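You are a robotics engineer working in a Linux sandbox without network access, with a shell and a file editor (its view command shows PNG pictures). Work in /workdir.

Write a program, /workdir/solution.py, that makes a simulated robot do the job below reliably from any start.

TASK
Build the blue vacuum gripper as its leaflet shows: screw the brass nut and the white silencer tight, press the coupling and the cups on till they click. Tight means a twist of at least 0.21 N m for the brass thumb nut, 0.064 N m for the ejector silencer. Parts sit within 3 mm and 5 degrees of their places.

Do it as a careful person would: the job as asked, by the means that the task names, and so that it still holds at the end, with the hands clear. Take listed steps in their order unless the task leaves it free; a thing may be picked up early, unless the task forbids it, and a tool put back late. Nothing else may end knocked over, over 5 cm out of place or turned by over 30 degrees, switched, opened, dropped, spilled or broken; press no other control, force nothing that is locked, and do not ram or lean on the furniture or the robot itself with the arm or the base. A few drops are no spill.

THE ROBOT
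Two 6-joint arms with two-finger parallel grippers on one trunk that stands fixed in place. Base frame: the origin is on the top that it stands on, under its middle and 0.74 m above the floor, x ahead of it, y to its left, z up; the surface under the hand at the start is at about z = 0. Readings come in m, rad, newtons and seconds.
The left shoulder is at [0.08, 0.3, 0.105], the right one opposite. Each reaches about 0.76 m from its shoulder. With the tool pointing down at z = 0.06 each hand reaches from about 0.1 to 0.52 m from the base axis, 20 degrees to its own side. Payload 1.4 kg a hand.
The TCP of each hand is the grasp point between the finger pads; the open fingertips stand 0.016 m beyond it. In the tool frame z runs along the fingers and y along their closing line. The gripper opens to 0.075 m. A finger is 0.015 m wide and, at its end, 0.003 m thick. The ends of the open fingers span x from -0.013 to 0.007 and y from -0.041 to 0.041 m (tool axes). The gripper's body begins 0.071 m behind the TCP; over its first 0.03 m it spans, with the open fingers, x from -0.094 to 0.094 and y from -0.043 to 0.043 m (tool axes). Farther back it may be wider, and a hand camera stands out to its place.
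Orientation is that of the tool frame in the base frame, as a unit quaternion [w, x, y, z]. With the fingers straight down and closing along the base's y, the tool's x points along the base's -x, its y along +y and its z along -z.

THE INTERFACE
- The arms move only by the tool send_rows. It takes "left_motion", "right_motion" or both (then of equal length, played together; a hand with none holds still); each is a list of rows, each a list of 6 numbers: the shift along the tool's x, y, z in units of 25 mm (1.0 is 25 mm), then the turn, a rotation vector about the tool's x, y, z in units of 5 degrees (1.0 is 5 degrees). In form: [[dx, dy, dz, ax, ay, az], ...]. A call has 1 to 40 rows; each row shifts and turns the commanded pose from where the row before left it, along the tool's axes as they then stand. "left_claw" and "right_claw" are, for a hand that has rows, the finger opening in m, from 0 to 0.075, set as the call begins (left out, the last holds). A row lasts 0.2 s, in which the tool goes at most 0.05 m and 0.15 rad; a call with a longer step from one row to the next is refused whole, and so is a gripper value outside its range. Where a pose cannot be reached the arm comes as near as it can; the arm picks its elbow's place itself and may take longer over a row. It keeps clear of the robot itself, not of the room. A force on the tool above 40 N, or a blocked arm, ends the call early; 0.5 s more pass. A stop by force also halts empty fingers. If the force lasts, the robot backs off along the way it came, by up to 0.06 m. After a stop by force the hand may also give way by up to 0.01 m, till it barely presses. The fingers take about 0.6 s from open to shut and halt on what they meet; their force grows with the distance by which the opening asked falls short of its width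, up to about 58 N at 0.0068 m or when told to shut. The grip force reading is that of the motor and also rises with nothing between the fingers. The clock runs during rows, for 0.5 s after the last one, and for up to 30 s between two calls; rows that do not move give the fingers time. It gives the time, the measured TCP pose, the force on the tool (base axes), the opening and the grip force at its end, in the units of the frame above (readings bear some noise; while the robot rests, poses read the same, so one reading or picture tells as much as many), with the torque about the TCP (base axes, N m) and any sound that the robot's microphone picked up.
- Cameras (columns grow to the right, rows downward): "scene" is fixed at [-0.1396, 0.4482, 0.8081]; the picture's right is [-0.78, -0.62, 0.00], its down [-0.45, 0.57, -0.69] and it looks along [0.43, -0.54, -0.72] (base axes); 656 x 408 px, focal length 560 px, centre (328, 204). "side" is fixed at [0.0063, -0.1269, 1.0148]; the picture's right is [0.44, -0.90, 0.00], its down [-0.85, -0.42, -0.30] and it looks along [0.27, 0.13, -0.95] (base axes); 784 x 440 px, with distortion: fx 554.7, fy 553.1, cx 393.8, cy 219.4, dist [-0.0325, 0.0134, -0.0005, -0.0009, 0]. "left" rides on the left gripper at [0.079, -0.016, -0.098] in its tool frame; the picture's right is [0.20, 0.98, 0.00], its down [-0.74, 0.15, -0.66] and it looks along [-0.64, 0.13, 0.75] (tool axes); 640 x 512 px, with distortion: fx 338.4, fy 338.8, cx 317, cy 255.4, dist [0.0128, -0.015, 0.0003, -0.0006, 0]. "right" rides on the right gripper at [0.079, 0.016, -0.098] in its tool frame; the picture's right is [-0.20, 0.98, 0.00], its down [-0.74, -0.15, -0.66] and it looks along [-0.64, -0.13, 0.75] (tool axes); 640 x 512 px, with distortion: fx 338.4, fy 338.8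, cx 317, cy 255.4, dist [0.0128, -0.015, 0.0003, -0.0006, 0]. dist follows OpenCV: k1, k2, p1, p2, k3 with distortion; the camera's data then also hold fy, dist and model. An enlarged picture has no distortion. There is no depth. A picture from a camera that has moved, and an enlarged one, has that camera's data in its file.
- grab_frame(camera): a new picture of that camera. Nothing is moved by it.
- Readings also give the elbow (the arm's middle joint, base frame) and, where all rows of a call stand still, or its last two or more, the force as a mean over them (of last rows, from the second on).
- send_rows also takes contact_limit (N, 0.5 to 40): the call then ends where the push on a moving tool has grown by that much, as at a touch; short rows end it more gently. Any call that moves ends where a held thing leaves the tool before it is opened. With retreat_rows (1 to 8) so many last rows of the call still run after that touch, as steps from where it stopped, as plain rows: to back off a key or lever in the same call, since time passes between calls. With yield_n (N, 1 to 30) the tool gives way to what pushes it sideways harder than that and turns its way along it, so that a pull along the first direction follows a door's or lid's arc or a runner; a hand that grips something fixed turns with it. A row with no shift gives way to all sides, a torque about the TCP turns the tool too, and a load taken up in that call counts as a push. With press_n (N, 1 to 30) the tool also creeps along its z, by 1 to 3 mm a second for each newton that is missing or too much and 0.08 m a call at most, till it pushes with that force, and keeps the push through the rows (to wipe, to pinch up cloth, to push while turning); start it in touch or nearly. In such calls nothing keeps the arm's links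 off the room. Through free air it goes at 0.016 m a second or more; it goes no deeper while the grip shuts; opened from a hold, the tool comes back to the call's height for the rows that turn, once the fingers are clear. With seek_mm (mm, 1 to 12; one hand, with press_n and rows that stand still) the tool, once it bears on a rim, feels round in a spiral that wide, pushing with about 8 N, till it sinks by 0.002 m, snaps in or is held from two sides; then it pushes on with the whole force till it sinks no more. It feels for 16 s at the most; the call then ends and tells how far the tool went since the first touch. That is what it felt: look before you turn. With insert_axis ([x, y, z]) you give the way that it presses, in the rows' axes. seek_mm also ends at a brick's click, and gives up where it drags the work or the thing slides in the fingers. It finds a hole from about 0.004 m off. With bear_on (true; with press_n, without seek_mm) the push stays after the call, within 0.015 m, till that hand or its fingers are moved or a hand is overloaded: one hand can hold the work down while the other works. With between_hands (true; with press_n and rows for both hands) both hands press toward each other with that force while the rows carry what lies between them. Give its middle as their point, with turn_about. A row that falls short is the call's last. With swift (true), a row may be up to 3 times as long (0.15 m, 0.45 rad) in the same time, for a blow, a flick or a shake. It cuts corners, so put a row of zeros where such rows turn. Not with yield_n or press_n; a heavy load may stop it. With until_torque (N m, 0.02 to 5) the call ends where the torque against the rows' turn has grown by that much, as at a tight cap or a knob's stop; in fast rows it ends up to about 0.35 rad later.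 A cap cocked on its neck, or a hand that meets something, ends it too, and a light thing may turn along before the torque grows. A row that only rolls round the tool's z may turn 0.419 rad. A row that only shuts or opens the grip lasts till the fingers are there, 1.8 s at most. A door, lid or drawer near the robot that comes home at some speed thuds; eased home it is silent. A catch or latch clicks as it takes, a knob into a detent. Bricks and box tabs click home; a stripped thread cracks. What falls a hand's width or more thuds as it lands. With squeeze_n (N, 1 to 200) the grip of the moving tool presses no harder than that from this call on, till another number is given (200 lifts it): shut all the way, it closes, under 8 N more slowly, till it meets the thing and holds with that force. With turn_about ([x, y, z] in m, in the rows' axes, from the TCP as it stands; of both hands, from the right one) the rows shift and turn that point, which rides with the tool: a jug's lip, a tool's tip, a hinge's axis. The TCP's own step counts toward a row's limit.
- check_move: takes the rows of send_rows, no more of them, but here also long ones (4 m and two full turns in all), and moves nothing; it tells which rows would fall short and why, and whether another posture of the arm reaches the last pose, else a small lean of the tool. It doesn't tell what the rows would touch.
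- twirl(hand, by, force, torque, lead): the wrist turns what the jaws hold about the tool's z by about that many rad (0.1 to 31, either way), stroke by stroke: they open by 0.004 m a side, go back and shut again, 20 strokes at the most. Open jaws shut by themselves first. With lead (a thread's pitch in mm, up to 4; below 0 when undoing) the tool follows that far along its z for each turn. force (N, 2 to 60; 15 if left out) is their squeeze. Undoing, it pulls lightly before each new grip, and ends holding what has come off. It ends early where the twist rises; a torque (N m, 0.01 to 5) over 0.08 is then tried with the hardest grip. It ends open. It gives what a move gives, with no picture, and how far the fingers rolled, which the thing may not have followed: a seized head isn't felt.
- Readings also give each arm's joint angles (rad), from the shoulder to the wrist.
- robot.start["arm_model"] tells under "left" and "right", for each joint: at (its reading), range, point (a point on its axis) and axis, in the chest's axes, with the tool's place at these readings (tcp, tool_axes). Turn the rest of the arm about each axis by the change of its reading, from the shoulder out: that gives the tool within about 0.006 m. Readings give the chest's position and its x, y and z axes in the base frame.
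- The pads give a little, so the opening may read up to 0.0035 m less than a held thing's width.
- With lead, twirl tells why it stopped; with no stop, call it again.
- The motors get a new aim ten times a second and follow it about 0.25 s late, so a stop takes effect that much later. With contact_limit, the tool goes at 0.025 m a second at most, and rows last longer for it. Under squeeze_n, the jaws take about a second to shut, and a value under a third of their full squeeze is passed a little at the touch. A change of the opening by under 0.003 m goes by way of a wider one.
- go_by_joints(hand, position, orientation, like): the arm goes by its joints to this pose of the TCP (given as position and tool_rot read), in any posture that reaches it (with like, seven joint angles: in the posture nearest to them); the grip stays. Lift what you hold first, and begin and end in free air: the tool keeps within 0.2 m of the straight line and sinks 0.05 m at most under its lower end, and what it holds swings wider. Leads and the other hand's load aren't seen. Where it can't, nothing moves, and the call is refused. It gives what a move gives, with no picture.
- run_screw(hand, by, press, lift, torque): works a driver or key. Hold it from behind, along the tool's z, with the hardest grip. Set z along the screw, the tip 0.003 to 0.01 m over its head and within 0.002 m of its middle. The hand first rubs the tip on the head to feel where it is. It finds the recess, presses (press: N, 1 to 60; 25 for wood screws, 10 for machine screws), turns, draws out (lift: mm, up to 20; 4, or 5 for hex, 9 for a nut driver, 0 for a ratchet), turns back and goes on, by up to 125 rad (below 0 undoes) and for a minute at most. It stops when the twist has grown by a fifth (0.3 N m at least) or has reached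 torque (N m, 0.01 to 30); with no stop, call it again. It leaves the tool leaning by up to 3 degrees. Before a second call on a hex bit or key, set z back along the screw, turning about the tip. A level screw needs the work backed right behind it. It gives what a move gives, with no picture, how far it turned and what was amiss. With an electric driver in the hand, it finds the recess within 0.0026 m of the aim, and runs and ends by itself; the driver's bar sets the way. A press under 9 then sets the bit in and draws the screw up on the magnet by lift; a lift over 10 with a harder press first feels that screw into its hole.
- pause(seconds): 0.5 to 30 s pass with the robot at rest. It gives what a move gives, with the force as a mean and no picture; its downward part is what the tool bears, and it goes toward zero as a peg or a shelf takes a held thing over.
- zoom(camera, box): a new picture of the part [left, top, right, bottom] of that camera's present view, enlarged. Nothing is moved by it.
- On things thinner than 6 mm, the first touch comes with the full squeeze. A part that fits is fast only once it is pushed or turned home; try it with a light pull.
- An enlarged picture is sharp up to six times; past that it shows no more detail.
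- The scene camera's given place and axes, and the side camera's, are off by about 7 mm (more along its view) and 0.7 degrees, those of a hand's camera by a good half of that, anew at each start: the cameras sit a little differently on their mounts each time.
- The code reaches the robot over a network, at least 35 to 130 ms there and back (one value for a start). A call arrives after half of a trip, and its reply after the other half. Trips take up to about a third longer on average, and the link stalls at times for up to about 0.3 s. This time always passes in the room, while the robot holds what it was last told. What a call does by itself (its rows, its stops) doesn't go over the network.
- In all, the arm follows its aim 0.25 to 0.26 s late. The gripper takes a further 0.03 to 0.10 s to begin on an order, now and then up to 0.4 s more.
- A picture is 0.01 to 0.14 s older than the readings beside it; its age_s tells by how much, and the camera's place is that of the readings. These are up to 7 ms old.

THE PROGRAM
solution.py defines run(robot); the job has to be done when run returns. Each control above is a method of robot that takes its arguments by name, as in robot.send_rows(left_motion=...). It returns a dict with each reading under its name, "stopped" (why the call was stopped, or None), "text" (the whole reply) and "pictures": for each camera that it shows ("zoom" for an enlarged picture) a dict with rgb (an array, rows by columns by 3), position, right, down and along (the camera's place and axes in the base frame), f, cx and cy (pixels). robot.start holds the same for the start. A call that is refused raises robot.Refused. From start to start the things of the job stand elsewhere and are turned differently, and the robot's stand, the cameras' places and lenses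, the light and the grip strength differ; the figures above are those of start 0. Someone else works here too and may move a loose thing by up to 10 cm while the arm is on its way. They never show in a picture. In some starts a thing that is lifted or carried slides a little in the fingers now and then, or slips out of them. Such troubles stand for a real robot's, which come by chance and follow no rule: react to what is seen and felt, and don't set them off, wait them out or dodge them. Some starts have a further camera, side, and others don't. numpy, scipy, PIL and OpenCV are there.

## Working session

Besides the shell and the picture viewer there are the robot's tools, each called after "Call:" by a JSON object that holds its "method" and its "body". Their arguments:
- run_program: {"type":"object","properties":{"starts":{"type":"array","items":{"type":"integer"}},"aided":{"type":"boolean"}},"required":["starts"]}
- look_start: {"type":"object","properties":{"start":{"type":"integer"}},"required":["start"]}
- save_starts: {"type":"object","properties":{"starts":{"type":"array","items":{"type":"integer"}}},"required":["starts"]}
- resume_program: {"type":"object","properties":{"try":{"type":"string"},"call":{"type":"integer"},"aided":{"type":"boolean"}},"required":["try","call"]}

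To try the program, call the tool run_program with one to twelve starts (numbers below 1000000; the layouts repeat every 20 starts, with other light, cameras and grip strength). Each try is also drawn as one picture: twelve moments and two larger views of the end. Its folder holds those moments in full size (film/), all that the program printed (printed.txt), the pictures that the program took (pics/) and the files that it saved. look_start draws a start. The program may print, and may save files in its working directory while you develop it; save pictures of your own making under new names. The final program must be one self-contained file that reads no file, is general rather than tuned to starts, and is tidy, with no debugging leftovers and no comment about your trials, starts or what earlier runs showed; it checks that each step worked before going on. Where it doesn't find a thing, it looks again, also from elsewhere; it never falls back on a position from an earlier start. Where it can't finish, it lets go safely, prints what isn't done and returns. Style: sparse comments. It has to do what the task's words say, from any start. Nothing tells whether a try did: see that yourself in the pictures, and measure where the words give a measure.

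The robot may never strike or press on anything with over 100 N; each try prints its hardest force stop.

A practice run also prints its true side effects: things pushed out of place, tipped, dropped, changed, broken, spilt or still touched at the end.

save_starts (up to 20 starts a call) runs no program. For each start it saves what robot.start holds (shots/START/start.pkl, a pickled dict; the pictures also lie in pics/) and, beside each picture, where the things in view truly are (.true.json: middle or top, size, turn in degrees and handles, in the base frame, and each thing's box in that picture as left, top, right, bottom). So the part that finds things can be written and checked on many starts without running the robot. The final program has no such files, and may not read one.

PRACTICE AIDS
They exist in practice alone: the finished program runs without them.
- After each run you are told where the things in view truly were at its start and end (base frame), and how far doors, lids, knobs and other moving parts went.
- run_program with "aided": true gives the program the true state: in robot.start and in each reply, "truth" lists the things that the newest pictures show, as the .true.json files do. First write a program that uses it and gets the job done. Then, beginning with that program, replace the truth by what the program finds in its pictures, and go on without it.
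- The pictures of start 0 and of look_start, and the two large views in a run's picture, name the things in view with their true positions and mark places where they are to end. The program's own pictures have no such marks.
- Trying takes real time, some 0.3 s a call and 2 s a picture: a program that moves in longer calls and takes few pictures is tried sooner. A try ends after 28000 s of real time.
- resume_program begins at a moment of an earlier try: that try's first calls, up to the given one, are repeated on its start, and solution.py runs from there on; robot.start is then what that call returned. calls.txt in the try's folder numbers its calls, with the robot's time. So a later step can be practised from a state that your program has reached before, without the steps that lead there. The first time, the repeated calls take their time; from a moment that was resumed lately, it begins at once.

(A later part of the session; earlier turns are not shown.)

```bash
cd /workdir && cat dev/p1_geom.py dev/p3_arm.py
```

```text
"""Builds the four-cup vacuum gripper: stems, clamp plate, nut, silencer, coupling, cups."""
from dataclasses import dataclass, replace

import cv2
import numpy as np
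from scipy.spatial import ConvexHull
from scipy.spatial.transform import Rotation

MM = 1e-3
DEG = np.pi / 180
UP = np.array([0.0, 0.0, 1.0])
SIDEWAYS = np.array([0.0, 1.0, 0.0])


class Trouble(Exception):
    """A step did not work and may be tried again."""


# ---------------------------------------------------------------- frames (most take stacks too)

SKEW = np.cross(np.eye(3), np.eye(3)[:, None]).reshape(3, 9)


def norm(vector):
    return np.sqrt(np.square(vector).sum(-1))


def unit(vector):
    return vector / np.maximum(norm(vector), 1e-12)[..., None]


def skew(vector):
    return (vector @ SKEW).reshape(np.shape(vector)[:-1] + (3, 3))


def cross(a, b):
    return (skew(a) @ np.asarray(b)[..., None])[..., 0]


def rot(vector):
    angle = np.maximum(norm(vector), 1e-9)[..., None, None]
    k = skew(vector) / angle
    return np.eye(3) + np.sin(angle) * k + (1 - np.cos(angle)) * k @ k


def rotvec(turn):
    sine = turn.reshape(turn.shape[:-2] + (9,)) @ SKEW.T / 2
    size = np.maximum(norm(sine), 1e-12)
    return sine * (np.arctan2(size, (np.trace(turn, axis1=-2, axis2=-1) - 1) / 2) / size)[..., None]


def squared(axes):
    """The turn nearest to three rounded axes."""
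    u, _, v = np.linalg.svd(np.array(axes).T)
    return u @ v


def swing(a, b):
    """The shortest turn that takes direction a to direction b."""
    axis = cross(a, b)
    return rot(unit(axis) * np.arctan2(norm(axis), np.dot(a, b)))


def frame(position=(0, 0, 0), turn=np.eye(3)):
    pose = np.zeros(np.broadcast_shapes(np.shape(position)[:-1], turn.shape[:-2]) + (4, 4))
    pose[..., :3, :3], pose[..., :3, 3], pose[..., 3, 3] = turn, position, 1
    return pose


def spun(angle, axis=UP):
    return frame(turn=rot(np.multiply.outer(angle, axis)))


def inverse(pose):
    turn = pose[..., :3, :3].swapaxes(-1, -2)
    return frame(-(turn @ pose[..., :3, 3:])[..., 0], turn)


def apply(pose, points):
    points = np.asarray(points, float)
    origin = pose[..., None, :3, 3] if pose.ndim > 2 and points.ndim > 1 else pose[..., :3, 3]
    return points @ pose[..., :3, :3].swapaxes(-1, -2) + origin


def nudged(pose, step):
    """The pose shifted by step[:3] and turned about its origin by step[3:], in base axes."""
    return frame(pose[..., :3, 3] + step[..., :3], rot(step[..., 3:]) @ pose[..., :3, :3])


def shifted(pose, shift):
    return frame(pose[..., :3, 3] + shift, pose[..., :3, :3])


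def difference(pose, origin):
    turn = pose[..., :3, :3] @ origin[..., :3, :3].swapaxes(-1, -2)
    return np.concatenate([pose[..., :3, 3] - origin[..., :3, 3], rotvec(turn)], -1)


def steps(start, goal, count):
    way = difference(goal, start)
    return list(nudged(start, np.linspace(way / count, way, count)))


def lean(pose):
    return np.arccos(np.clip(pose[..., 2, 2], -1, 1))


def attitude(pose):
    """0 for upright, 1 for lying, 2 for upside down."""
    return np.digitize(lean(pose), [40 * DEG, 140 * DEG])


def heading(pose):
    return np.arctan2(pose[..., 1, 0], pose[..., 0, 0])


def flat_distance(a, b):
    return norm(a[..., :2, 3] - b[..., :2, 3])


def hand_pose(position, yaw, tilt=0.0):
    """Fingers down, the camera looking along yaw; a positive tilt points the fingers that way too."""
    return frame(position) @ spun(yaw) @ spun(np.pi - tilt, SIDEWAYS)


def grid(*ranges):
    return [values.ravel() for values in np.meshgrid(*ranges, indexing='ij')]


# ---------------------------------------------------------------- shapes

def line_edge(a, b, spacing=3 * MM):
    """An edge is rows of point and tangent."""
    count = max(2, int(norm(b - a) / spacing))
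    share = (np.arange(count)[:, None] + 0.5) / count
    return np.c_[a + share * (b - a), np.tile(unit(b - a), (count, 1))]


def circle_edge(centre, radius, count=0):
    count = count or int(np.clip(radius / MM * 4, 12, 48))
    a = np.arange(count) * 2 * np.pi / count
    return np.c_[centre + radius * np.c_[np.cos(a), np.sin(a), 0 * a], -np.sin(a), np.cos(a), 0 * a]


class Block:
    """A convex solid."""

    def __init__(self, corners, edges=None, colour=None):
        self.corners = np.array(corners, float)
        self.planes = np.unique(ConvexHull(self.corners).equations.round(9), axis=0)
        self.centre = self.corners.mean(0)
        self.reach = norm(self.corners - self.centre).max()
        self.height = self.corners[:, 2].max()
        self.lines = edges
        self.pieces = [(self.corners, colour)]

    def gap(self, points):
        return (points @ self.planes[:, :3].T + self.planes[:, 3]).max(-1)

    def contains(self, points):
        return self.gap(points) < -0.2 * MM

    def edges(self, eye):
        return self.lines

    def rests(self):
        return spun(np.arange(0, 180, 10) * DEG)


def box(x, y, z, holes=(), colour=None):
    """A box from ranges in mm, with the outline of its top and of the holes (x, y, radius) in it."""
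    ring = np.array([(x[0], y[0], z[1]), (x[1], y[0], z[1]), (x[1], y[1], z[1]), (x[0], y[1], z[1])]) * MM
    edges = [line_edge(ring[i - 1], ring[i]) for i in range(4)]
    edges += [circle_edge(np.array([a, b, z[1]]) * MM, r * MM) for a, b, r in holes]
    return Block(np.r_[ring, ring - UP * (z[1] - z[0]) * MM], np.vstack(edges), colour)


class Lathe:
    """A solid of revolution: its profile is (radius, height) in mm, from the foot up."""

    def __init__(self, profile, rims=(), marks=(), colours=((np.inf, None),)):
        self.radii, self.heights = np.array(profile, float).T * MM
        self.radius, self.height = self.radii.max(), self.heights[-1]
        self.centre = UP * self.height / 2
        self.reach = np.hypot(self.radius, self.height / 2)
        rings = [(self.radii[i], self.heights[i]) for i in rims] + [(r * MM, z * MM) for r, z in marks]
        self.rings = [circle_edge(UP * z, r) for r, z in rings]
        self.steps = np.flatnonzero(np.diff(self.heights) > 0)
        self.pieces = []
        for i in self.steps:
            ends = [circle_edge(UP * self.heights[k], self.radii[k], 20)[:, :3] for k in (i, i + 1)]
            colour = next(name for top, name in colours if self.heights[i] < top * MM - 1e-6)
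            self.pieces.append((np.vstack(ends), colour))
        self.corners = np.vstack([points for points, _ in self.pieces])

    def gap(self, points):
        i, z = self.steps, points[..., 2:]
        out = norm(points[..., :2])[..., None] - np.maximum(self.radii[i], self.radii[i + 1])
        over = np.maximum(self.heights[i] - z, z - self.heights[i + 1])
        return (np.hypot(np.maximum(out, 0), np.maximum(over, 0)) + np.minimum(np.maximum(out, over), 0)).min(-1)

    def contains(self, points):
        z = points[..., 2]
        inside = norm(points[..., :2]) < np.interp(z, self.heights, self.radii) - 0.1 * MM
        return inside & (z > self.heights[0] + 0.1 * MM) & (z < self.height - 0.1 * MM)

    def edges(self, eye):
        found = list(self.rings)
        for i in np.flatnonzero(np.diff(self.heights) > 1.9 * MM):
            (r0, r1), (z0, z1) = self.radii[i:i + 2], self.heights[i:i + 2]
            cosine = (r0 + (r1 - r0) / (z1 - z0) * (eye[2] - z0)) / max(np.hypot(*eye[:2]), 1e-6)
            if abs(cosine) < 0.95:
                for angle in np.arctan2(eye[1], eye[0]) + np.arccos(cosine) * np.array([1, -1]):
                    out = np.array([np.cos(angle), np.sin(angle), 0])
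                    found.append(line_edge(out * r0 + UP * z0, out * r1 + UP * z1, MM))
        return np.vstack(found)

    def rests(self):
        """The poses in which it can lie with its middle over the origin, the upright one first."""
        section = np.r_[np.c_[self.radii, self.heights], np.c_[-self.radii, self.heights]] - self.centre[1:]
        hull, poses = ConvexHull(section), []
        for ends, (out, along, offset) in sorted(zip(hull.simplices, hull.equations), key=lambda side: side[1][1]):
            span = section[ends] @ [-along, out]
            if out > -1e-6 and span.min() < 0 < span.max() and np.ptp(span) > 7 * MM:
                pose = frame(-offset * UP) @ spun(np.arctan2(out, -along), SIDEWAYS) @ frame(-self.centre)
                poses += list(spun(np.arange(0, 360, 15 if out > 0.1 else 360) * DEG) @ pose)
        return np.array(poses)


class Balls:
    def __init__(self, centres, radii):
        self.centres, self.radii = centres, radii
        self.centre = centres.mean(0)
        self.reach = (norm(centres - self.centre) + radii).max()
        shell = unit(np.array(grid(*[(-1, 0, 1)] * 3)).T)
        self.pieces = [(centre + 1.05 * radius * shell, None) for centre, radius in zip(centres, radii)]

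    def gap(self, points):
        return (norm(points[..., None, :] - self.centres) - self.radii).min(-1)


@dataclass(eq=False)
class Thing:
    name: str
    shape: object
    pose: np.ndarray
    score: float = 0.0

    @property
    def middle(self):
        return apply(self.pose, self.shape.centre)

    @property
    def top(self):
        return apply(self.pose, self.shape.corners)[:, 2].max()

    def at(self, pose):
        return Thing(self.name, self.shape, pose, self.score)


def clearance(points, radii, things, floor=0.0, most=30 * MM):
    """For each set of balls, the least gap to the things or to a floor."""
    gaps = np.minimum(points[..., 2] - radii - floor, most)
    for thing in things:
        near = norm(points - thing.middle) < thing.shape.reach + radii + most
        if near.any():
            gap = thing.shape.gap(apply(inverse(thing.pose), points[near])) - np.broadcast_to(radii, near.shape)[near]
            gaps[near] = np.minimum(gaps[near], gap)
    return gaps.min(-1)


def leaflet(foot, right, left):
    """A card that leans back from its foot, with its prop."""
    corners = [(foot + x, y, z) for y in (right, left) for x, z in ((0, -44), (130, 225), (205, -44))]
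    return Thing('leaflet', Block(np.array(corners) * MM), frame())


SOCKETS = [(x, y) for x in (17, -17) for y in (45, -45)]
PORT_Y = 86
BODY_TOP = 44 * MM

SHAPES = {
    'stem': Lathe([(4, 0), (5, 1), (5, 12), (9, 12), (9, 17), (6, 17), (6, 35.5), (4.8, 39), (3.5, 39), (3.5, 46),
                   (2.5, 47)], rims=(1, 3, 4, 7), marks=[(1.5, 47)], colours=[(99, 'brass')]),
    'plate': box((-28, 28), (-58, 58), (0, 9), [(x, y, 6.5) for x, y in SOCKETS] + [(0, 0, 4.5)], 'pale'),
    'nut': Lathe([(8, 0), (8, 4.5), (14.4, 4.5), (14.4, 15)], rims=(0, 2, 3), marks=[(4.5, 15), (4.5, 0)],
                 colours=[(99, 'brass')]),
    'coupling': Lathe([(8.1, 0), (8.45, 0.4), (8.45, 19.3), (6, 19.3), (6, 20.3), (7.5, 20.3), (7.5, 23.3), (7, 23.9)],
                      rims=(1, 2, 5, 6), marks=[(2.95, 23.9), (4.25, 0)], colours=[(20, 'dark'), (99, 'blue')]),
    'silencer': Lathe([(9, 0), (9, 9.5), (8.6, 9.5), (8.6, 27), (7.1, 29)], rims=(0, 2, 3, 4),
                      colours=[(9.5, 'dark'), (99, 'pale')]),
    'cup': Lathe([(9, 0), (9, 10), (12.5, 14), (12.5, 15), (9, 19), (13, 23), (13, 24)], rims=(0, 2, 5, 6),
                 colours=[(99, 'orange')]),
    'rack': box((-40, 40), (-40, 40), (0, 18), colour='pale'),
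}
FLAT = ('plate', 'rack')
RESTS = {name: shape.rests() for name, shape in SHAPES.items()}

# The body and what stands around it, in the frame of the middle of the body's top.
BODY = [
    Thing('body', box((-33, 33), (-100, 100), (-18, 0), [(x, y, 5.4) for x, y in SOCKETS]), frame()),
    Thing('stud', Lathe([(3.9, 0), (3.9, 23.5), (3, 25)], rims=(2,)), frame()),
    Thing('nipple', Lathe([(9, 0), (9, 1.5), (8, 3), (4, 3), (4, 11.5), (2.7, 13)], marks=[(1.9, 13)]),
          frame([0, PORT_Y * MM, 0])),
    Thing('port', Lathe([(9, 0), (9, 1.5), (8, 3), (3.9, 3), (3.9, 9), (3, 11)], rims=(5,)),
          frame([0, -PORT_Y * MM, 0])),
]
STAND = [Thing('stand', box(*ranges), frame())
         for ranges in (((-51, 51), (-70, 70), (-44, -33)), ((-28, 28), (-28, 28), (-33, -18)))]
NEIGHBOURS = [Thing('neighbour', box(*ranges), frame())
              for ranges in (((-250, 190), (345, 900), (-44, 10)), ((-500, -30), (-900, -372), (-44, 35)))]
NEIGHBOURS += [leaflet(-46, -885, -413), leaflet(170, 408, 875)]
TAPES = np.array([-323, 311]) * MM
POLE = Thing('pole', Lathe([(50, 0), (50, 40), (42, 40), (42, 85), (24, 85), (24, 900)]), frame())
BACK = Thing('back', box((-400, -35), (-130, 130), (0, 600)), frame())  # no arm reaches round the pole


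# ---------------------------------------------------------------- arms

JOINTS = [0, 1, 3, 4, 5, 6]
FRICTION = np.array([4, 10, 8, 7, 7, 6]) * 1e-3  # how far each motor trails its aim, rad
STIFFNESS = np.array([80, 80, 80, 10, 10, 10.0])  # N m for each rad that a motor is off its aim
PLAY = np.array([1.7, 0.7, 0.3, 0.6, 1.2, 0.5]) * 1e-3  # how far each link trails its motor, rad
SAG = np.array([0, 13.3, -8.1, 103, 90, 0]) * 1e-3  # rad for each kg m that a joint bears
MASSES = np.triu(np.tile([1.0, 0.6, 0.4, 0.9], (6, 1)), -1)
# What is unknown at each start: joint offsets, the arm's footing, the camera's seat.
SPREAD = np.r_[0.012, 0.015, 0.015, 0.05, 0.03, 0.06, [1.5 * MM] * 3, 6e-3, 6e-3, 3e-3, [4 * MM] * 3, [5e-3] * 3]
STILL = [0.0] * 6
WIDEST = 0.075
PAD = np.array([0.7, 0, 9]) * MM  # the middle of the pads' ends, in the tool frame


def finger_section(h):
    """The corners (x, y from the pad, z) of a finger at h mm from its tip."""
    thick = np.interp(h, [0, 28, 51, 87], [2.8, 7.7, 17.4, 28])
    return np.array([(x, y, 16.4 - h) for x in (7, -5.6 - 0.86 * h) for y in (0, thick)]) * MM


FINGER = [Block(np.r_[finger_section(a), finger_section(b)]) for a, b in ((0, 28), (28, 87))]
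FINGER_OUTLINE = np.array([(7.0, 17.4, -35), (6.8, 7.7, -11.5), (6.6, 2.8, 16.6), (6.2, 0, 15.6), (-5.4, 0, 15.4),
                           (-28.7, 0.56, -12)]) * MM
FINGER_POINTS = np.vstack([np.linspace(section[k], section[k + 2], 3 + h // 9) for k in (0, 1)
                           for h in (0, 4, 8, 13, 18, 24, 30, 37, 45, 54, 64, 75, 87) for section in [finger_section(h)]])
PALM = box((-92, 10), (-47, 47), (-101, -70))
FOOT = Lathe([(42, 0), (42, 60), (58, 60), (58, 150)])
FOOT_PLATE = box((-38, 38), (-104, 104), (0, 3))
FOOT_GUARD = box((-40, 40), (-106, 106), (0, 54))  # the robot keeps its hand out of this


def read_pose(reply, side):
    w, x, y, z = reply[side + '_tool_rot']
    return frame(reply[side + '_position'], Rotation.from_quat([x, y, z, w]).as_matrix())


def both_fingers(points, opening):
    return [(points + SIDEWAYS * opening / 2) * [1, side, 1] for side in (1, -1)]


def reachable(q):
    return np.isfinite(q).all(-1)


class Arm:
    """One arm. Joint angles are as read; poses are true ones, by way of the calibration."""

    def __init__(self, robot, side):
        self.robot, self.side = robot, side
        self.inward = 1 if side == 'right' else -1
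        model, chest = robot.start['arm_model'][side], np.array(robot.start['chest position'])
< truncated lines 370-402 >
...arrays(bearing * self.inward, 0.2, 1.6, 1.2, np.pi / 2, roll * self.inward), -1)
        for _ in range(16):
            tool, points, axes = self.chain(q)
            miss = difference(pose, tool)
            found = np.abs(miss).max(-1) < 2e-5
            if found.all():
                break
            slope = np.concatenate([cross(axes, tool[..., None, :3, 3] - points), axes], -1)
            step = np.linalg.solve(slope @ slope.swapaxes(-1, -2) + 1e-7 * np.eye(6), slope @ miss[..., None])[..., 0]
            q = q + step / np.maximum(1, 2 * np.abs(step).max(-1, keepdims=True))
        return np.where(found[..., None], q, np.nan)

    def bend(self, q, errors):
        tool, points, axes = self.chain(q)
        weights = np.concatenate([points[..., 2:5, :], apply(tool, [0, 0, -0.11])[..., None, :]], -2)
        levers = ((weights[..., None, :, :] - points[..., None, :]) * cross(axes, UP)[..., None, :]).sum(-1)
        return errors[..., :6] + SAG * (levers * MASSES).sum(-1)

    def footing(self, errors):
        """Where the arm stands, given that its tool starts about where it is read."""
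        bent = self.chain(self.rest + self.bend(self.rest, errors))[0]
        return nudged(frame(self.rest_tool[:3, 3] + 1.8 * MM * UP), errors[..., 6:12]) @ frame(-bent[..., :3, 3])

    def tool(self, q=None, errors=None):
        q, errors = self.q if q is None else q, self.errors if errors is None else errors
        return self.footing(errors) @ self.chain(q + self.bend(q, errors))[0]

    def camera(self, q=None, errors=None):
        return self.tool(q, errors) @ nudged(self.given_mount, (self.errors if errors is None else errors)[..., 12:])

    def joints_for(self, pose, seed=None, margin=0.03):
        """The angles that put the tool there; NaN where it is out of reach."""
        true = self.invert(inverse(self.footing(self.errors)) @ pose, seed)
        q = true - self.bend(true - self.bend(true, self.errors), self.errors)
        within = (q > self.limits[:, 0] + margin) & (q < self.limits[:, 1] - margin)
        return np.where(within.all(-1, keepdims=True), q, np.nan)

    def limbs(self, q):
        """Balls that cover the camera, the wrist, the forearm and the upper arm."""
        footing = self.footing(self.errors)
        tool, points, axes = self.chain(q + self.bend(q, self.errors))
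        near = np.array([(86, 16 * self.inward, -106), (60, 10 * self.inward, -105), (30, 0, -105), (-44, 0, -110),
                         (-44, 0, -150)]) * MM
        motor = points[..., 4:5, :] - axes[..., 4:5, :] * self.inward * np.array([[-0.04], [0.01], [0.048]])
        share = np.linspace(0, 1, 6)[:, None]
        rods = [points[..., k:k + 1, :] * (1 - share) + points[..., k - 1:k, :] * share for k in (3, 2)]
        radii = np.r_[20, 13, 15, 40, 36, 40, 42, 40, 45, [38] * 4, 55, 55, [42] * 4, 48] * MM
        return apply(footing, np.concatenate([apply(tool, near), motor, *rods], -2)), radii

    def gaps(self, q, things, opening, load=None):
        """The least gap between the arm, with its load, and the things or its own foot."""
        points = np.vstack([PALM.corners] + both_fingers(FINGER_POINTS, opening))
        if load is not None:
            points = np.r_[points, apply(load.pose, load.shape.corners[::1 + len(load.shape.corners) // 60])]
            points = np.r_[points, apply(load.pose, load.shape.edges(UP)[::3, :3])]
        hand, (limbs, radii) = apply(self.tool(q), points), self.limbs(q)
        floor = np.r_[np.zeros(16), np.full(len(points) - 8, -4 * MM)]  # fingers and load may skim the mat
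        own = clearance(np.concatenate([limbs[..., :8, :], hand], -2), np.r_[radii[:8], np.zeros(len(points))],
                        things + self.foot(FOOT_GUARD), floor)
        return np.minimum(own, clearance(limbs[..., 8:-2, :], radii[8:-2], things))

    def foot(self, plate=FOOT_PLATE):
        return [Thing('arm', shape, frame(self.points[0] * [1, 1, 0])) for shape in (FOOT, plate)]

    def fingers(self, tool=None):
        return [Thing('finger', Block(points), self.tool() if tool is None else tool) for block in FINGER
                for points in both_fingers(block.corners, self.width)]

    def bulk(self, q=None):
        """The whole arm, as things that are in the way or in the picture; the camera comes last."""
        q = self.q if q is None else q
        tool, (limbs, radii) = self.tool(q), self.limbs(q)
        balls = [Thing('arm', Balls(limbs[some], radii[some]), frame()) for some in (slice(3, None), slice(3))]
        return self.fingers(tool) + [Thing('arm', PALM, tool)] + self.foot() + balls

    # -- calibration

    def calibrate(self, body, free=False):
        """Finds the errors that best explain the sightings of the body; with free, the body's pose too."""
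        q, seen, weights = (np.array(column) for column in zip(*self.sightings))
        spread = np.r_[SPREAD, np.array([0.05, 0.05, 1 * MM, 0.01, 0.01, 0.1]) if free else np.full(6, 1e-6)]
        x = np.r_[self.errors, np.zeros(6)]
        for _ in range(4):
            tries = x + np.r_[[np.zeros(24)], np.eye(24) * 1e-6][:, None]
            miss = difference(self.camera(q, tries[..., :18]) @ seen, nudged(body, tries[..., 18:]))
            miss = (weights @ miss[..., None])[..., 0]
            miss = (miss / np.sqrt(1 + (miss[0] ** 2).sum(-1, keepdims=True) / 20)).reshape(25, -1)
            slope = (miss[1:] - miss[0]) / 1e-6
            curve, pull = slope @ slope.T + np.diag(1 / spread ** 2), slope @ miss[0] + x / spread ** 2
            curve[12:18, 12:18] += self.seat_weight
            pull[12:18] += self.seat_weight @ (x[12:18] - self.seat)
            x = x - np.linalg.solve(curve, pull)
        self.errors = x[:18]
        return nudged(body, x[18:])

    def find_seat(self):
        """Finds how the camera sits on the hand, from the outline of the open fingers."""
        view = self.look(apply(self.tool(), [0, 0, -0.005]), 0.1)
        view.pose = self.given_mount
        edges = [line_edge(a, b, 1.2 * MM)[1:-1] if norm(a - b) > 4 * MM else line_edge(a, b, 0.4 * MM)[1:-1]
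                 for corners in both_fingers(FINGER_OUTLINE, self.width) for a, b in zip(corners, corners[1:])]
        jaws = Block(np.eye(4)[:, :3] * MM + 0.2 * UP, np.vstack(edges))
        pivot = frame(self.given_mount[:3, 3])
        jaws.lines[:, :3] -= pivot[:3, 3]
        fit = fit_pose([view], [Thing('fingers', jaws, pivot)], (), 11 * MM, (5 * MM, 5e-3), 4 * MM)
        fit = fit_pose([view], [Thing('fingers', jaws, fit.pose)], (), 0, (5 * MM, 5e-3), 0.8 * MM)
        show(view, 'seat', [Thing('fingers', jaws, fit.pose)], text=f'{fit.support:.2f}')  #D
        if fit.support < 0.6:
            return False
        self.seat = difference(pivot @ inverse(fit.pose) @ self.given_mount, self.given_mount)
        self.seat_weight = np.linalg.inv(np.linalg.inv(fit.information + np.diag(1 / SPREAD[12:] ** 2))
                                         + np.diag([0.15 * MM] * 3 + [1e-4] * 3) ** 2)
        self.errors[12:] = self.seat
        note('seat', self.side, self.seat * 1e3, fit.support)  #D
        return True

    # -- moving

    def read(self, reply):
        self.reply = reply
        angles = np.array(reply[self.side + '_joint angles'])[JOINTS]
        refined = self.invert(read_pose(reply, self.side), angles)
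        self.motor = refined if reachable(refined) else angles
        self.width = reply[self.side + '_grip_width']
        self.force = np.array(reply.get(self.side + '_mean force', reply[self.side + '_contact_force']))
        self.moment = np.array(reply[self.side + '_moment'])
        self.heard += str(reply.get('heard', ''))

    @property
    def q(self):
        return self.motor - self.drag * PLAY

    def rows(self, aims, swift):
        rows, last = [], self.chain(self.aim)[0]
        for goal in self.chain(np.array(aims))[0]:
            step = difference(goal, last)
            count = int(1 + max(norm(step[:3]) / 0.045, norm(step[3:]) / (0.4 if swift else 0.145)))
            for _ in range(count):
                rows.append(np.r_[step[:3] @ last[:3, :3] / 0.025, step[3:] @ last[:3, :3] / (5 * DEG)] / count)
                last = nudged(last, step / count)
        return [row.tolist() for row in rows]

    def send(self, rows, opening=None, **options):
        if opening is not None:
            options[self.side + '_claw'] = float(np.clip(opening, 0, WIDEST))
        for k in range(0, len(rows), 40):
            try:
                self.read(self.robot.send_rows(**{self.side + '_motion': rows[k:k + 40]}, **options))
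            except self.robot.Refused as refusal:
                self.lost_aim()
                raise Trouble(f'a move was refused: {refusal}')
            if self.reply['stopped']:
                self.lost_aim()
                raise Trouble(f'the {self.side} arm was stopped: {self.reply["stopped"]}')

    def lost_aim(self):
        self.aim, self.drag = self.motor, np.zeros(6)

    def drive(self, aims, drag, opening=None, wait=0, touching=False, **options):
        """Sends the motors through these aims. In free air, where they come to rest tells where the command is."""
        self.send(self.rows(aims, options.get('swift')) + [STILL] * wait, opening, **options)
        self.aim, self.drag = aims[-1], drag
        if 'out of reach' in self.reply['text'] and norm((self.tool(self.aim) - self.tool())[:3, 3]) > 12 * MM:
            self.lost_aim()
            raise Trouble(f'the {self.side} arm fell short of its aim')
        if not touching:
            likely = self.motor + drag * FRICTION
            self.aim = likely + np.clip(0.4 * (self.aim - likely), -3e-3, 3e-3)

    def correct(self, shift):
        """Takes note that the command lies that far from where it was thought to be."""
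        aim = self.invert(shifted(self.chain(self.aim)[0], shift), self.aim)
        if reachable(aim):
            self.aim = aim

    def bearing(self, q):
        """How far each motor must be led to push down with one newton on what the fingers hold."""
        tool, points, axes = self.chain(q + self.bend(q, self.errors))
        point = apply(tool, PAD if self.held is None else self.held.middle)
        return -cross(axes, point[..., None, :] - points)[..., 2] / STIFFNESS

    def twist(self):
        """The twist against a clockwise turn, beyond friction: by the moment read, and by how far the wrist lags."""
        lag = self.drag[5] * (self.aim - self.motor)[5] - 1.7 * FRICTION[5]
        return (self.moment[2] - 0.03 + 0.9 * STIFFNESS[5] * lag) / 2

    def follow(self, path, opening=None, wait=0, push=0.0, **options):
        """Runs through joint angles, leading each joint by as much as its friction holds it back."""
        last, drag, aims = self.q, self.drag, []
        for q in path:
            drag = drag + (np.sign(q - last) - drag) * np.clip(np.abs(q - last) / 1.5e-3 - 0.3, 0, 1)
            aims.append(q + drag * (FRICTION + PLAY))
            last = q
        self.drive(aims + push * self.bearing(path), drag, opening, wait, **options)
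        note('  moved', len(path), difference(self.tool(), self.tool(last)) * 1e3, 'F', self.force, 'M', self.moment, 'w', self.width * 1e3, self.reply['stopped'], level=1)  #D

    def path(self, poses, near=True):
        q = self.joints_for(np.array(poses), self.q if near else None, margin=0.003)
        if not reachable(q).all():
            raise Trouble(f'the {self.side} arm cannot reach the place')
        return q

    def sweep(self, start, goal, step=0.036):
        """Joint angles evenly spaced from start to goal."""
        tools = self.chain(np.linspace(start, goal, 5))[0]
        ways = difference(tools[1:], tools[:-1])
        count = int(1 + 4 * max(norm(ways[:, :3]).max(), norm(ways[:, 3:]).max() * 0.277) / step)
        return np.linspace(start, goal, count + 1)[1:]

    def move(self, *corners, step=0.012, **options):
        """Goes straight from corner to corner."""
        poses = [self.tool()]
        for corner in corners:
            way = difference(corner, poses[-1])
            poses += steps(poses[-1], corner, int(1 + max(norm(way[:3]) / step, norm(way[3:]) / 0.13)))
        self.follow(self.path(poses[1:]), **options)

    def lift(self, rise, **options):
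        """Goes straight up, or as far of the way as the arm reaches."""
        q = self.joints_for(shifted(self.tool(), np.outer([1, 2, 3], UP) * rise / 3), self.q, margin=0.003)
        if reachable(q[0]):
            self.follow(q[reachable(q)], **options)

    def ease(self, goals, tremor=(2.1, 0.5), push=0.0, touching=False):
        """Goes through poses near by, a row for each, with a fading tremor that keeps the joints from sticking.

        With push (N, for each row) it also bears straight down on what it holds."""
        aims = self.path(goals) + np.multiply.outer(push, self.bearing(self.q))
        swings = np.linspace(*tremor, len(aims) - 1) * (-1) ** np.arange(len(aims) - 1)
        aims[:-1] += np.outer(swings, FRICTION * [1, 1, -1, 1, 1, 1])
        self.drive(aims, np.zeros(6), touching=touching)
        note('  eased', difference(self.tool(), goals[-1]) * 1e3, 'F', self.force * 1.0, 'e', (aims[-1] - self.motor) * 1e3, self.reply['stopped'], level=1)  #D

    def settle(self, goal, within, tries=2):
        for _ in range(tries):
            miss = difference(self.tool(), goal)
            if norm(miss[:3] * [1, 1, 0.6]) > within or norm(miss[3:]) > 0.4 * DEG + 8 * within:
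                self.ease(steps(self.tool(), goal, 3) + [goal] * 6)

    def open(self, opening):
        self.held = None
        self.send([STILL] * 2, opening, squeeze_n=200)
        note('  open', opening, 'w', self.width * 1e3, 'F', self.force, level=1)  #D

    def shut(self, force):
        for _ in range(3):
            self.send([STILL] * 3, 0, squeeze_n=force)
            note('  shut', force, 'w', self.width * 1e3, self.reply[self.side + '_finger_force'], 'F', self.force, level=1)  #D
            if self.reply[self.side + '_finger_force'] > 0.7 * min(force, 40):
                break

    def look(self, around=None, size=0.0):
        """The hand camera's whole picture, or the part of it that spans that size around a point."""
        if around is None:
            picture = self.robot.grab_frame(camera=self.side)['pictures'][self.side]
        else:
            self.lens.pose = self.camera()
            half = np.clip(size * self.lens.scale(around) / 2, 43, 250) * np.array([1.25, 1])
            middle = np.clip(self.lens.pixel(around), half, self.lens.size - half)
            window = np.r_[middle - half, middle + half].tolist()
            picture = self.robot.zoom(camera=self.side, box=window)['pictures']['zoom']
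        view = View(picture)
        motor = self.invert(view.pose @ inverse(self.given_mount), self.motor)
        if reachable(motor):
            self.motor = motor
        view.pose, view.q = self.camera(), self.q
        return view
```

```bash
cd /workdir && sed -n 50,92p dev/p3_arm.py; cat dev/p4_cell.py
```

```text
    def __init__(self, robot, side):
        self.robot, self.side = robot, side
        self.inward = 1 if side == 'right' else -1
        model, chest = robot.start['arm_model'][side], np.array(robot.start['chest position'])
        self.rest, self.limits = np.array(model['at'])[JOINTS], np.array(model['range'])[JOINTS]
        self.points, self.axes = np.array(model['point'])[JOINTS] + chest, unit(np.array(model['axis'])[JOINTS])
        self.rest_tool = frame(model['tcp'] + chest, squared(model['tool_axes']))
        self.spans = np.diff(np.r_[self.points, [self.rest_tool[:3, 3]]], axis=0)[..., None]
        self.lens = View(robot.start['pictures'][side])
        self.given_mount = inverse(read_pose(robot.start, side)) @ self.lens.pose
        self.errors, self.seat, self.seat_weight = np.zeros(18), np.zeros(6), np.zeros((6, 6))
        self.seated, self.sightings = False, []
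        self.drag = np.zeros(6)  # which way friction holds each joint back, -1 to 1
        self.heard = ''
        self.read(robot.start)
        self.aim = self.motor
        self.held = None  # a Thing, in the tool frame

    # -- geometry

    def chain(self, q):
        """The tool's pose, and each joint's point and axis."""
        turns = rot(self.axes * (q - self.rest)[..., None])
        for k in range(1, 6):
            turns[..., k, :, :] = turns[..., k - 1, :, :] @ turns[..., k, :, :]
        spans = (turns @ self.spans)[..., 0]
        ends = self.points[0] + np.cumsum(spans, -2)
        tool = frame(ends[..., 5, :], turns[..., 5, :, :] @ self.rest_tool[:3, :3])
        return tool, ends - spans, (turns @ self.axes[..., None])[..., 0]

    def invert(self, pose, q=None):
        """The angles for a pose; NaN where there are none."""
        if q is None:
            wrist = apply(pose, [-0.044, 0, -0.17]) - self.points[0]
            bearing = np.arctan2(wrist[..., 1], wrist[..., 0])
            roll = (bearing - np.arctan2(pose[..., 1, 1], pose[..., 0, 1]) + 1.5 * np.pi) % (2 * np.pi) - np.pi
            q = np.stack(np.broadcast_arrays(bearing * self.inward, 0.2, 1.6, 1.2, np.pi / 2, roll * self.inward), -1)
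        for _ in range(16):
            tool, points, axes = self.chain(q)
            miss = difference(pose, tool)
            found = np.abs(miss).max(-1) < 2e-5
            if found.all():


# ---------------------------------------------------------------- the bench

class Leaflet:
    """The card behind the body. It counts as standing at every place that the mat has not been seen at."""
    FOOTS, RIGHTS = grid(np.arange(148, 205, 4), np.arange(-343, -87, 5))
    WIDTH = 420

    def __init__(self):
        marks = [(7, y, -44) for y in np.linspace(10, self.WIDTH - 10, 20)]
        marks += [(x, y, -44) for x in (15, 50, 90) for step in (7, 15, 25) for y in (step, self.WIDTH - step)]
        self.marks = (np.array(marks) + np.c_[self.FOOTS, self.RIGHTS, 0 * self.FOOTS][:, None]) * MM
        self.against = np.zeros(len(self.marks))

    def thing(self):
        likely = self.against < self.against.min() + 3
        rights = self.RIGHTS[likely]
        return leaflet(self.FOOTS[likely].min() - 5, rights.min() - 5, rights.max() + self.WIDTH + 5)

    def observe(self, view, body, mat):
        points = apply(body, self.marks)
        self.against += (view.lookup(mat, points) & (norm(points - view.eye) < 0.42)).sum(1)


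class Bench:
    """What is known of the bench, and the ways of the arms over it."""

    def __init__(self, robot):
        self.arms = [Arm(robot, side) for side in ('right', 'left')]
        self.body = None
        self.fitted = []  # parts on the body, in its frame
        self.started = None  # a part that is on its mate, but not yet known to be home
        self.loose = []
        self.leaflet = Leaflet()
        self.places = self.doubt = None  # places on the mat, and how much each still needs a look
        self.outlooks, self.visited = {}, []

    def assembly(self):
        return placed(BODY + STAND + self.fitted + ([self.started] if self.started else []), self.body)

    def fixtures(self):
        if self.body is None:
            return [POLE, BACK]
        return [POLE, BACK] + self.assembly() + placed(NEIGHBOURS + [self.leaflet.thing()], self.body)

    def other(self, arm):
        return self.arms[arm is self.arms[0]]

    def obstacles(self, arm, but=None):
        """What is in this arm's way while the other one is parked."""
        other = self.other(arm)
        return self.fixtures() + [thing for thing in self.loose if thing is not but] + other.bulk(self.parking(other))

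    # -- moving about

    def parking(self, arm):
        return np.array([-0.2 if self.body is None else -0.9, -0.41, 1.86, 1.44, np.pi / 2, 0])

    def raised(self, arm, q):
        """Joint angles over q, with the hand leaning outward as far as the wrist needs it."""
        tool = arm.tool(q)
        outward = cross(unit((tool[:3, 3] - arm.points[0]) * [1, 1, 0]), UP)
        rise, tilt = grid([0.02, 0.045, 0.075, 0.11], np.array([0, 5, 10, 16, 24, 34]) * DEG)
        options = arm.joints_for(nudged(tool, np.c_[np.outer(rise, UP), np.outer(tilt, outward)]), q)
        return [row[reachable(row)][0] for row in options.reshape(4, -1, 6) if reachable(row).any()]

    def route(self, arm, goal, opening):
        """Corners of a short free way to the goal, if possible higher than any loose part can stand."""
        things = self.fixtures() + self.loose + self.other(arm).bulk()
        ends = np.array([arm.q, goal])
        room, places = arm.gaps(ends, things, opening, arm.held), arm.tool(ends)[:, :3, 3]
        known = {}

        def free(a, b, margin):
            key = a.tobytes() + b.tobytes()
            if key not in known:
                path = arm.sweep(a, b, 0.012)
                far = norm(arm.tool(path)[:, None, :3, 3] - places)
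                known[key] = arm.gaps(path, things, opening, arm.held), (0.8 * room - 1 * MM + 0.2 * far).min(1)
            gaps, need = known[key]
            return (gaps > np.minimum(need, margin) + min(room.min(), 0) * (need > 0)).all()

        def length(way):
            corners = arm.tool(np.array(way))[:, :3, 3]
            return len(way) + norm(np.diff(corners, axis=0)).sum() + 0.3 * (corners[1:-1, 2] < 0.07).sum()

        starts, goals = ([q] + self.raised(arm, q) for q in ends)
        folded = [np.r_[q[0], self.parking(arm)[1:5], q[5]] for q in ends]
        ways = [[ends[0], a, b, goal] for a in starts for b in goals]
        ways += [[ends[0], a, *middle, b, goal] for a in starts for b in goals
                 for middle in (folded[:1], folded[1:], [np.mean(folded, axis=0)], folded)]
        ways.sort(key=length)
        for margin in np.array([12, 7, 3]) * MM:
            for way in ways:
                legs = [(a, b) for a, b in zip(way, way[1:]) if (a != b).any()]
                if all(free(a, b, margin) for a, b in sorted(legs, key=lambda leg: norm(leg[0] - leg[1]))):
                    return [b for _, b in legs]
        raise Trouble(f'no free way for the {arm.side} arm')

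    def go(self, arm, goal, opening=None):
        if not reachable(goal):
            raise Trouble(f'the {arm.side} arm cannot reach the place')
        way = self.route(arm, goal, max(arm.width, opening or 0))
        note('travel', arm.side, len(way), arm.tool(goal)[:3, 3], level=1)  #D
        for corner in way:
            arm.follow(arm.sweep(arm.q, corner, 0.025 if arm.held else 0.036), opening, wait=1)

    def park(self, arm):
        if np.abs(self.parking(arm) - arm.q).max() > 0.1:
            self.go(arm, self.parking(arm))

    def travel(self, arm, goal, opening=None):
        self.park(self.other(arm))
        self.go(arm, goal, opening)

    # -- finding the body

    def sight_body(self, arm, view, others, wide=False):
        """Fits the body in a hand camera's picture and adds that to the arm's sightings."""
        things = placed(BODY, self.body)
        others = others + arm.fingers() + placed(self.fitted, self.body)
        fit = fit_pose([view], things, others, 5 * MM, (5 * MM, 1.5 * DEG), 2.5 * MM)
        if wide and fit.support < 0.75:
            fit = max(fit, search_pose(view, things, others), key=lambda fit: fit.support)
        fit = fit_pose([view], placed(BODY, fit.pose), others, 0, (5 * MM, 2 * DEG), 1 * MM)
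        show(view, 'body', placed(BODY, fit.pose), others, f'{fit.support:.2f} {fit.count}')  #D
        note('body', arm.side, round(fit.support, 2), fit.count, difference(fit.pose, self.body) * 1e3)  #D
        if fit.support < 0.55 or fit.count < (60 if wide else 40) or not wide and lean(fit.pose) > 1.4 * DEG:
            return None
        spread = 2 * np.linalg.inv(fit.information + np.eye(6)) + np.diag([0.4 * MM] * 3 + [2e-3] * 3) ** 2
        arm.sightings.append((view.q, inverse(view.pose) @ fit.pose, np.linalg.cholesky(np.linalg.inv(spread)).T))
        return fit.pose

    def guess_body(self, view):
        """The pose of the biggest blue top that is about as long as the body."""
        _, labels = cv2.connectedComponents(view.colours()['blue'].astype(np.uint8))
        best, pose = 0, None
        for k in np.flatnonzero(np.bincount(labels.ravel())[1:] > 500) + 1:
            points = view.on_level(np.argwhere(labels == k)[:, ::-1], BODY_TOP - 3 * MM)[:, :2]
            middle, size, angle = cv2.minAreaRect(points.astype(np.float32))
            if 0.16 < max(size) < 0.27 and 0.05 < min(size) < 0.13 and len(points) > best:
                yaw = (angle + 90 * (size[0] > size[1]) + 90) % 180 - 90
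                best, pose = len(points), frame([*middle, BODY_TOP]) @ spun(yaw * DEG)
        return pose

    def find_body(self):
        arm = self.arms[0]
        for reach, bearing, yaw, tilt in ((0.17, 30, 40, 15), (0.17, 55, 65, 15), (0.2, 10, 15, 15), (0.24, 40, 40, 25),
                                          (0.2, 55, 40, 5), (0.2, 20, 60, 5), (0.28, 55, 70, 25)):
            place = arm.points[0] * [1, 1, 0] + rot(UP * bearing * DEG) @ [reach, 0, 0.17]
            self.go(arm, arm.joints_for(hand_pose(place, yaw * DEG, tilt * DEG)))
            view = arm.look()
            show(view, 'find')  #D
            arm.seated = arm.seated or arm.find_seat()
            self.body = self.guess_body(view)
            if self.body is not None:
                seen = self.sight_body(arm, arm.look(self.body[:3, 3], 0.22), [], wide=True)
                if seen is not None:
                    self.body = arm.calibrate(frame([*seen[:2, 3], BODY_TOP]), free=True)
                    return
            self.body = None
        raise Trouble('the blue body was not found')

    def calibrate(self, arm):
        """Views the body from three postures that differ as much as they can."""
        q, cameras = self.viewpoints(arm)
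        marks = apply(self.body, BODY[0].shape.corners[:4])
        worth = []
        for arm.lens.pose in cameras:
            pixels = arm.lens.pixel(marks)
            shown = arm.lens.shows(pixels, 25) & (pixels[:, 1] < 235) & (arm.lens.depth(marks) > 0.05)
            way = arm.lens.eye - self.body[:3, 3]
            worth.append(shown.mean() ** 2 * unit(way)[2] / max(norm(way), 0.2))
        worth = np.array(worth)
        for _ in range(8):
            if len(arm.sightings) >= 3 and arm.seated:
                break
            novelty = np.min([norm(q - seen[0]) for seen in arm.sightings] + [np.ones(len(q))], axis=0)
            best = np.argmax(worth * novelty)
            worth[norm(q - q[best]) < 0.2] = 0
            try:
                self.travel(arm, q[best])
            except Trouble:
                continue
            arm.seated = arm.seated or arm.find_seat()
            if self.sight_body(arm, arm.look(self.body[:3, 3], 0.2), [], wide=True) is not None:
                first = arm is self.arms[0]
                self.body = arm.calibrate(frame([*self.body[:2, 3], BODY_TOP]) if first else self.body, free=first)
                self.observe(arm)
        note('calibrated', arm.side, arm.errors * 1e3, difference(self.body, frame()) * 1e3)  #D
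        if len(arm.sightings) < 2 or not arm.seated:
            raise Trouble(f'the {arm.side} hand could not be calibrated on the body')

    # -- finding the parts

    def viewpoints(self, arm):
        """Free postures high over the mat, and where the camera is in each."""
        if arm not in self.outlooks:
            reach, bearing, yaw, tilt, height = grid([0.16, 0.24, 0.32, 0.4], np.arange(-45, 106, 15) * arm.inward,
                                                     np.arange(-90, 91, 30), [0, 0.3], [0.145, 0.2])
            places = arm.points[0] * [1, 1, 0] + (rot(np.outer(bearing * DEG, UP))[..., 0].T * reach).T
            q = arm.joints_for(hand_pose(places + np.outer(height, UP), (bearing + yaw) * DEG, tilt), margin=0.06)
            q = q[reachable(q)]
            self.outlooks[arm] = q[arm.gaps(q, self.obstacles(arm), WIDEST) > 25 * MM]
        return self.outlooks[arm], arm.camera(self.outlooks[arm])

    def room(self, points, things):
        """How far each place on the mat is from the fixtures and those things."""
        things = things + self.fixtures() + [arm.foot()[0] for arm in self.arms]
        return clearance(points[:, None] + np.outer([0, 0.02], UP), np.zeros(1), things, -1, 0.1)

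    def lay_out_mat(self):
        x, y = grid(np.arange(-0.36, 0.25, 0.02), np.arange(TAPES[0] - 0.01, TAPES[1] + 0.02, 0.02))
        points = apply(self.body, np.c_[x, y, np.full(len(x), 0.012 - BODY_TOP)])
        far = x > 0.14
        keep = ((self.room(points, []) > 0) | far) & (points[:, 0] > -0.02)
        self.places, self.doubt = points[keep], np.where(far, 0.3, 1)[keep]

    def masks(self, arm, view, colours):
        """Which pixels nothing known stands in front of, and which of them show the mat."""
        own = arm.bulk()[:-1] + ([arm.held.at(arm.tool() @ arm.held.pose)] if arm.held else [])
        free = ~view.cover(own + self.other(arm).bulk() + [POLE] + self.assembly(), 5)
        self.leaflet.observe(view, self.body, colours['mat'] & free)
        points = view.on_level(np.moveaxis(np.indices(view.size[::-1])[::-1], 0, -1), 0)
        ahead, across, _ = np.moveaxis(apply(inverse(self.body), points), -1, 0)
        ground = free & ~view.cover(self.fixtures(), 5) & (norm(points - view.eye) < 0.6) & (points[..., 0] > -0.06)
        ground &= (across > TAPES[0] - 0.08) & (across < TAPES[1] + 0.08) & (ahead < 0.32)
        for tape in TAPES:
            near = colours['brass'] & ground & (np.abs(across - tape) < 0.02)
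            if near.any() and np.ptp(points[near][:, 0]) > 0.07:
                colours['brass'] &= np.abs(across - np.median(across[near])) > 7.5 * MM
        return free, ground

    def observe(self, arm):
        """Updates the loose parts from a whole picture."""
        view = arm.look()
        colours = view.colours()
        free, ground = self.masks(arm, view, colours)
        others = arm.fingers() + self.assembly()

        def confirmed(thing):
            """Whether the thing's edges are where they should be; a flat thing is moved onto them."""
            flat = thing.name in FLAT
            spread = (5 * MM, 5 * MM, 1 * MM, 0.3 * DEG, 0.3 * DEG, 8 * DEG if flat else 1e-4)
            fit = fit_pose([view], [thing], others, (8 if flat else 4) * MM, spread, (5 if flat else 1.5) * MM)
            if flat and fit.support > 0.65 and fit.count > 55:
                thing.pose = fit.pose
            return fit.support > 0.65 and fit.count > 30

        for old in self.loose:
            if old.name in FLAT and view.lookup(free, old.middle) and confirmed(old):
                free &= ~view.cover([old], 4)
        found = [thing for thing in spot(view, colours, free, ground) if norm(thing.middle - view.eye) < 0.5]
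        for old in list(self.loose):
            twin = next((new for new in found if norm(new.middle - old.middle) < 22 * MM), None)
            if twin is None:
                inner = (apply(old.pose, old.shape.corners) + 3 * old.middle) / 4
                if view.lookup(colours['mat'] & free, inner).mean() > 0.7 and not confirmed(old):
                    self.loose.remove(old)
            elif twin.name == old.name:
                if twin.score > old.score * (0.6 if norm(twin.middle - old.middle) > 12 * MM else 1):
                    old.pose, old.score = twin.pose, twin.score
                found.remove(twin)
            elif twin.score > old.score and not confirmed(old):
                self.loose.remove(old)
            else:
                found.remove(twin)
        for thing in found:
            flats = [old for old in self.loose if old.name in FLAT]
            if self.room(np.array([[*thing.middle[:2], 0.008]]), flats)[0] > 2 * MM:
                thing.score *= 1.3 if confirmed(thing) else 1
                self.loose.append(thing)
        self.doubt[view.lookup(ground, self.places, 8) & view.lookup(free, self.places + 0.02 * UP, 8)
                   & (norm(self.places - view.eye) < 0.45)] = 0
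        show(view, 'observe', self.loose, free=ground)  #D
        note('observe', arm.side, round(self.doubt.sum()), [f'{t.name[:3]}{lean(t.pose) / DEG:.0f}' for t in self.loose])  #D

    def in_view(self, arm):
        """The places on the mat that the arm's lens should show past the fingers and the body."""
        pixels, way = arm.lens.pixel(self.places), arm.lens.eye - self.places
        beside = (pixels[:, 1] < 185) | (pixels[:, 1] < 330) & (np.abs(pixels[:, 0] - 320 + 45 * arm.inward) > 210)
        over = apply(inverse(self.body), self.places + way * 0.025 / way[:, 2:])
        return arm.lens.shows(pixels, 25) & beside & (norm(way) < 0.42) & (BODY[0].shape.gap(over) > 0.012)

    def survey(self, enough, least):
        """Looks over the doubtful places until enough() holds or no view is worth that much."""
        for _ in range(16):
            if enough():
                break
            options = []
            for arm in self.arms:
                for q, arm.lens.pose in zip(*self.viewpoints(arm)):
                    shown = self.in_view(arm)
                    again = sum(arm is other and norm(q - seen) < 0.4 for other, seen in self.visited)
                    options.append((self.doubt @ shown / (1 + 0.1 * norm(q - arm.q) + 2 * again), arm, q, shown))
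            worth, arm, q, shown = max(options, key=lambda option: option[0])
            if worth < least:
                break
            self.visited.append((arm, q))
            try:
                self.travel(arm, q, WIDEST)
            except Trouble:
                continue
            self.doubt[shown] *= 0.3
            self.observe(arm)
        return enough()

    def suspect(self, point, reach):
        """Calls for new looks around a point."""
        self.doubt = np.maximum(self.doubt, 3 / (1 + (norm(self.places - point) / reach) ** 4))

    def start(self):
        for arm in self.arms:
            arm.move(hand_pose(arm.tool()[:3, 3] * [0.65, 1, 0] + 0.14 * UP, 0.0), step=0.036, opening=WIDEST)
            self.park(arm)
        self.find_body()
        self.lay_out_mat()
        for arm in self.arms:
            self.calibrate(arm)
```

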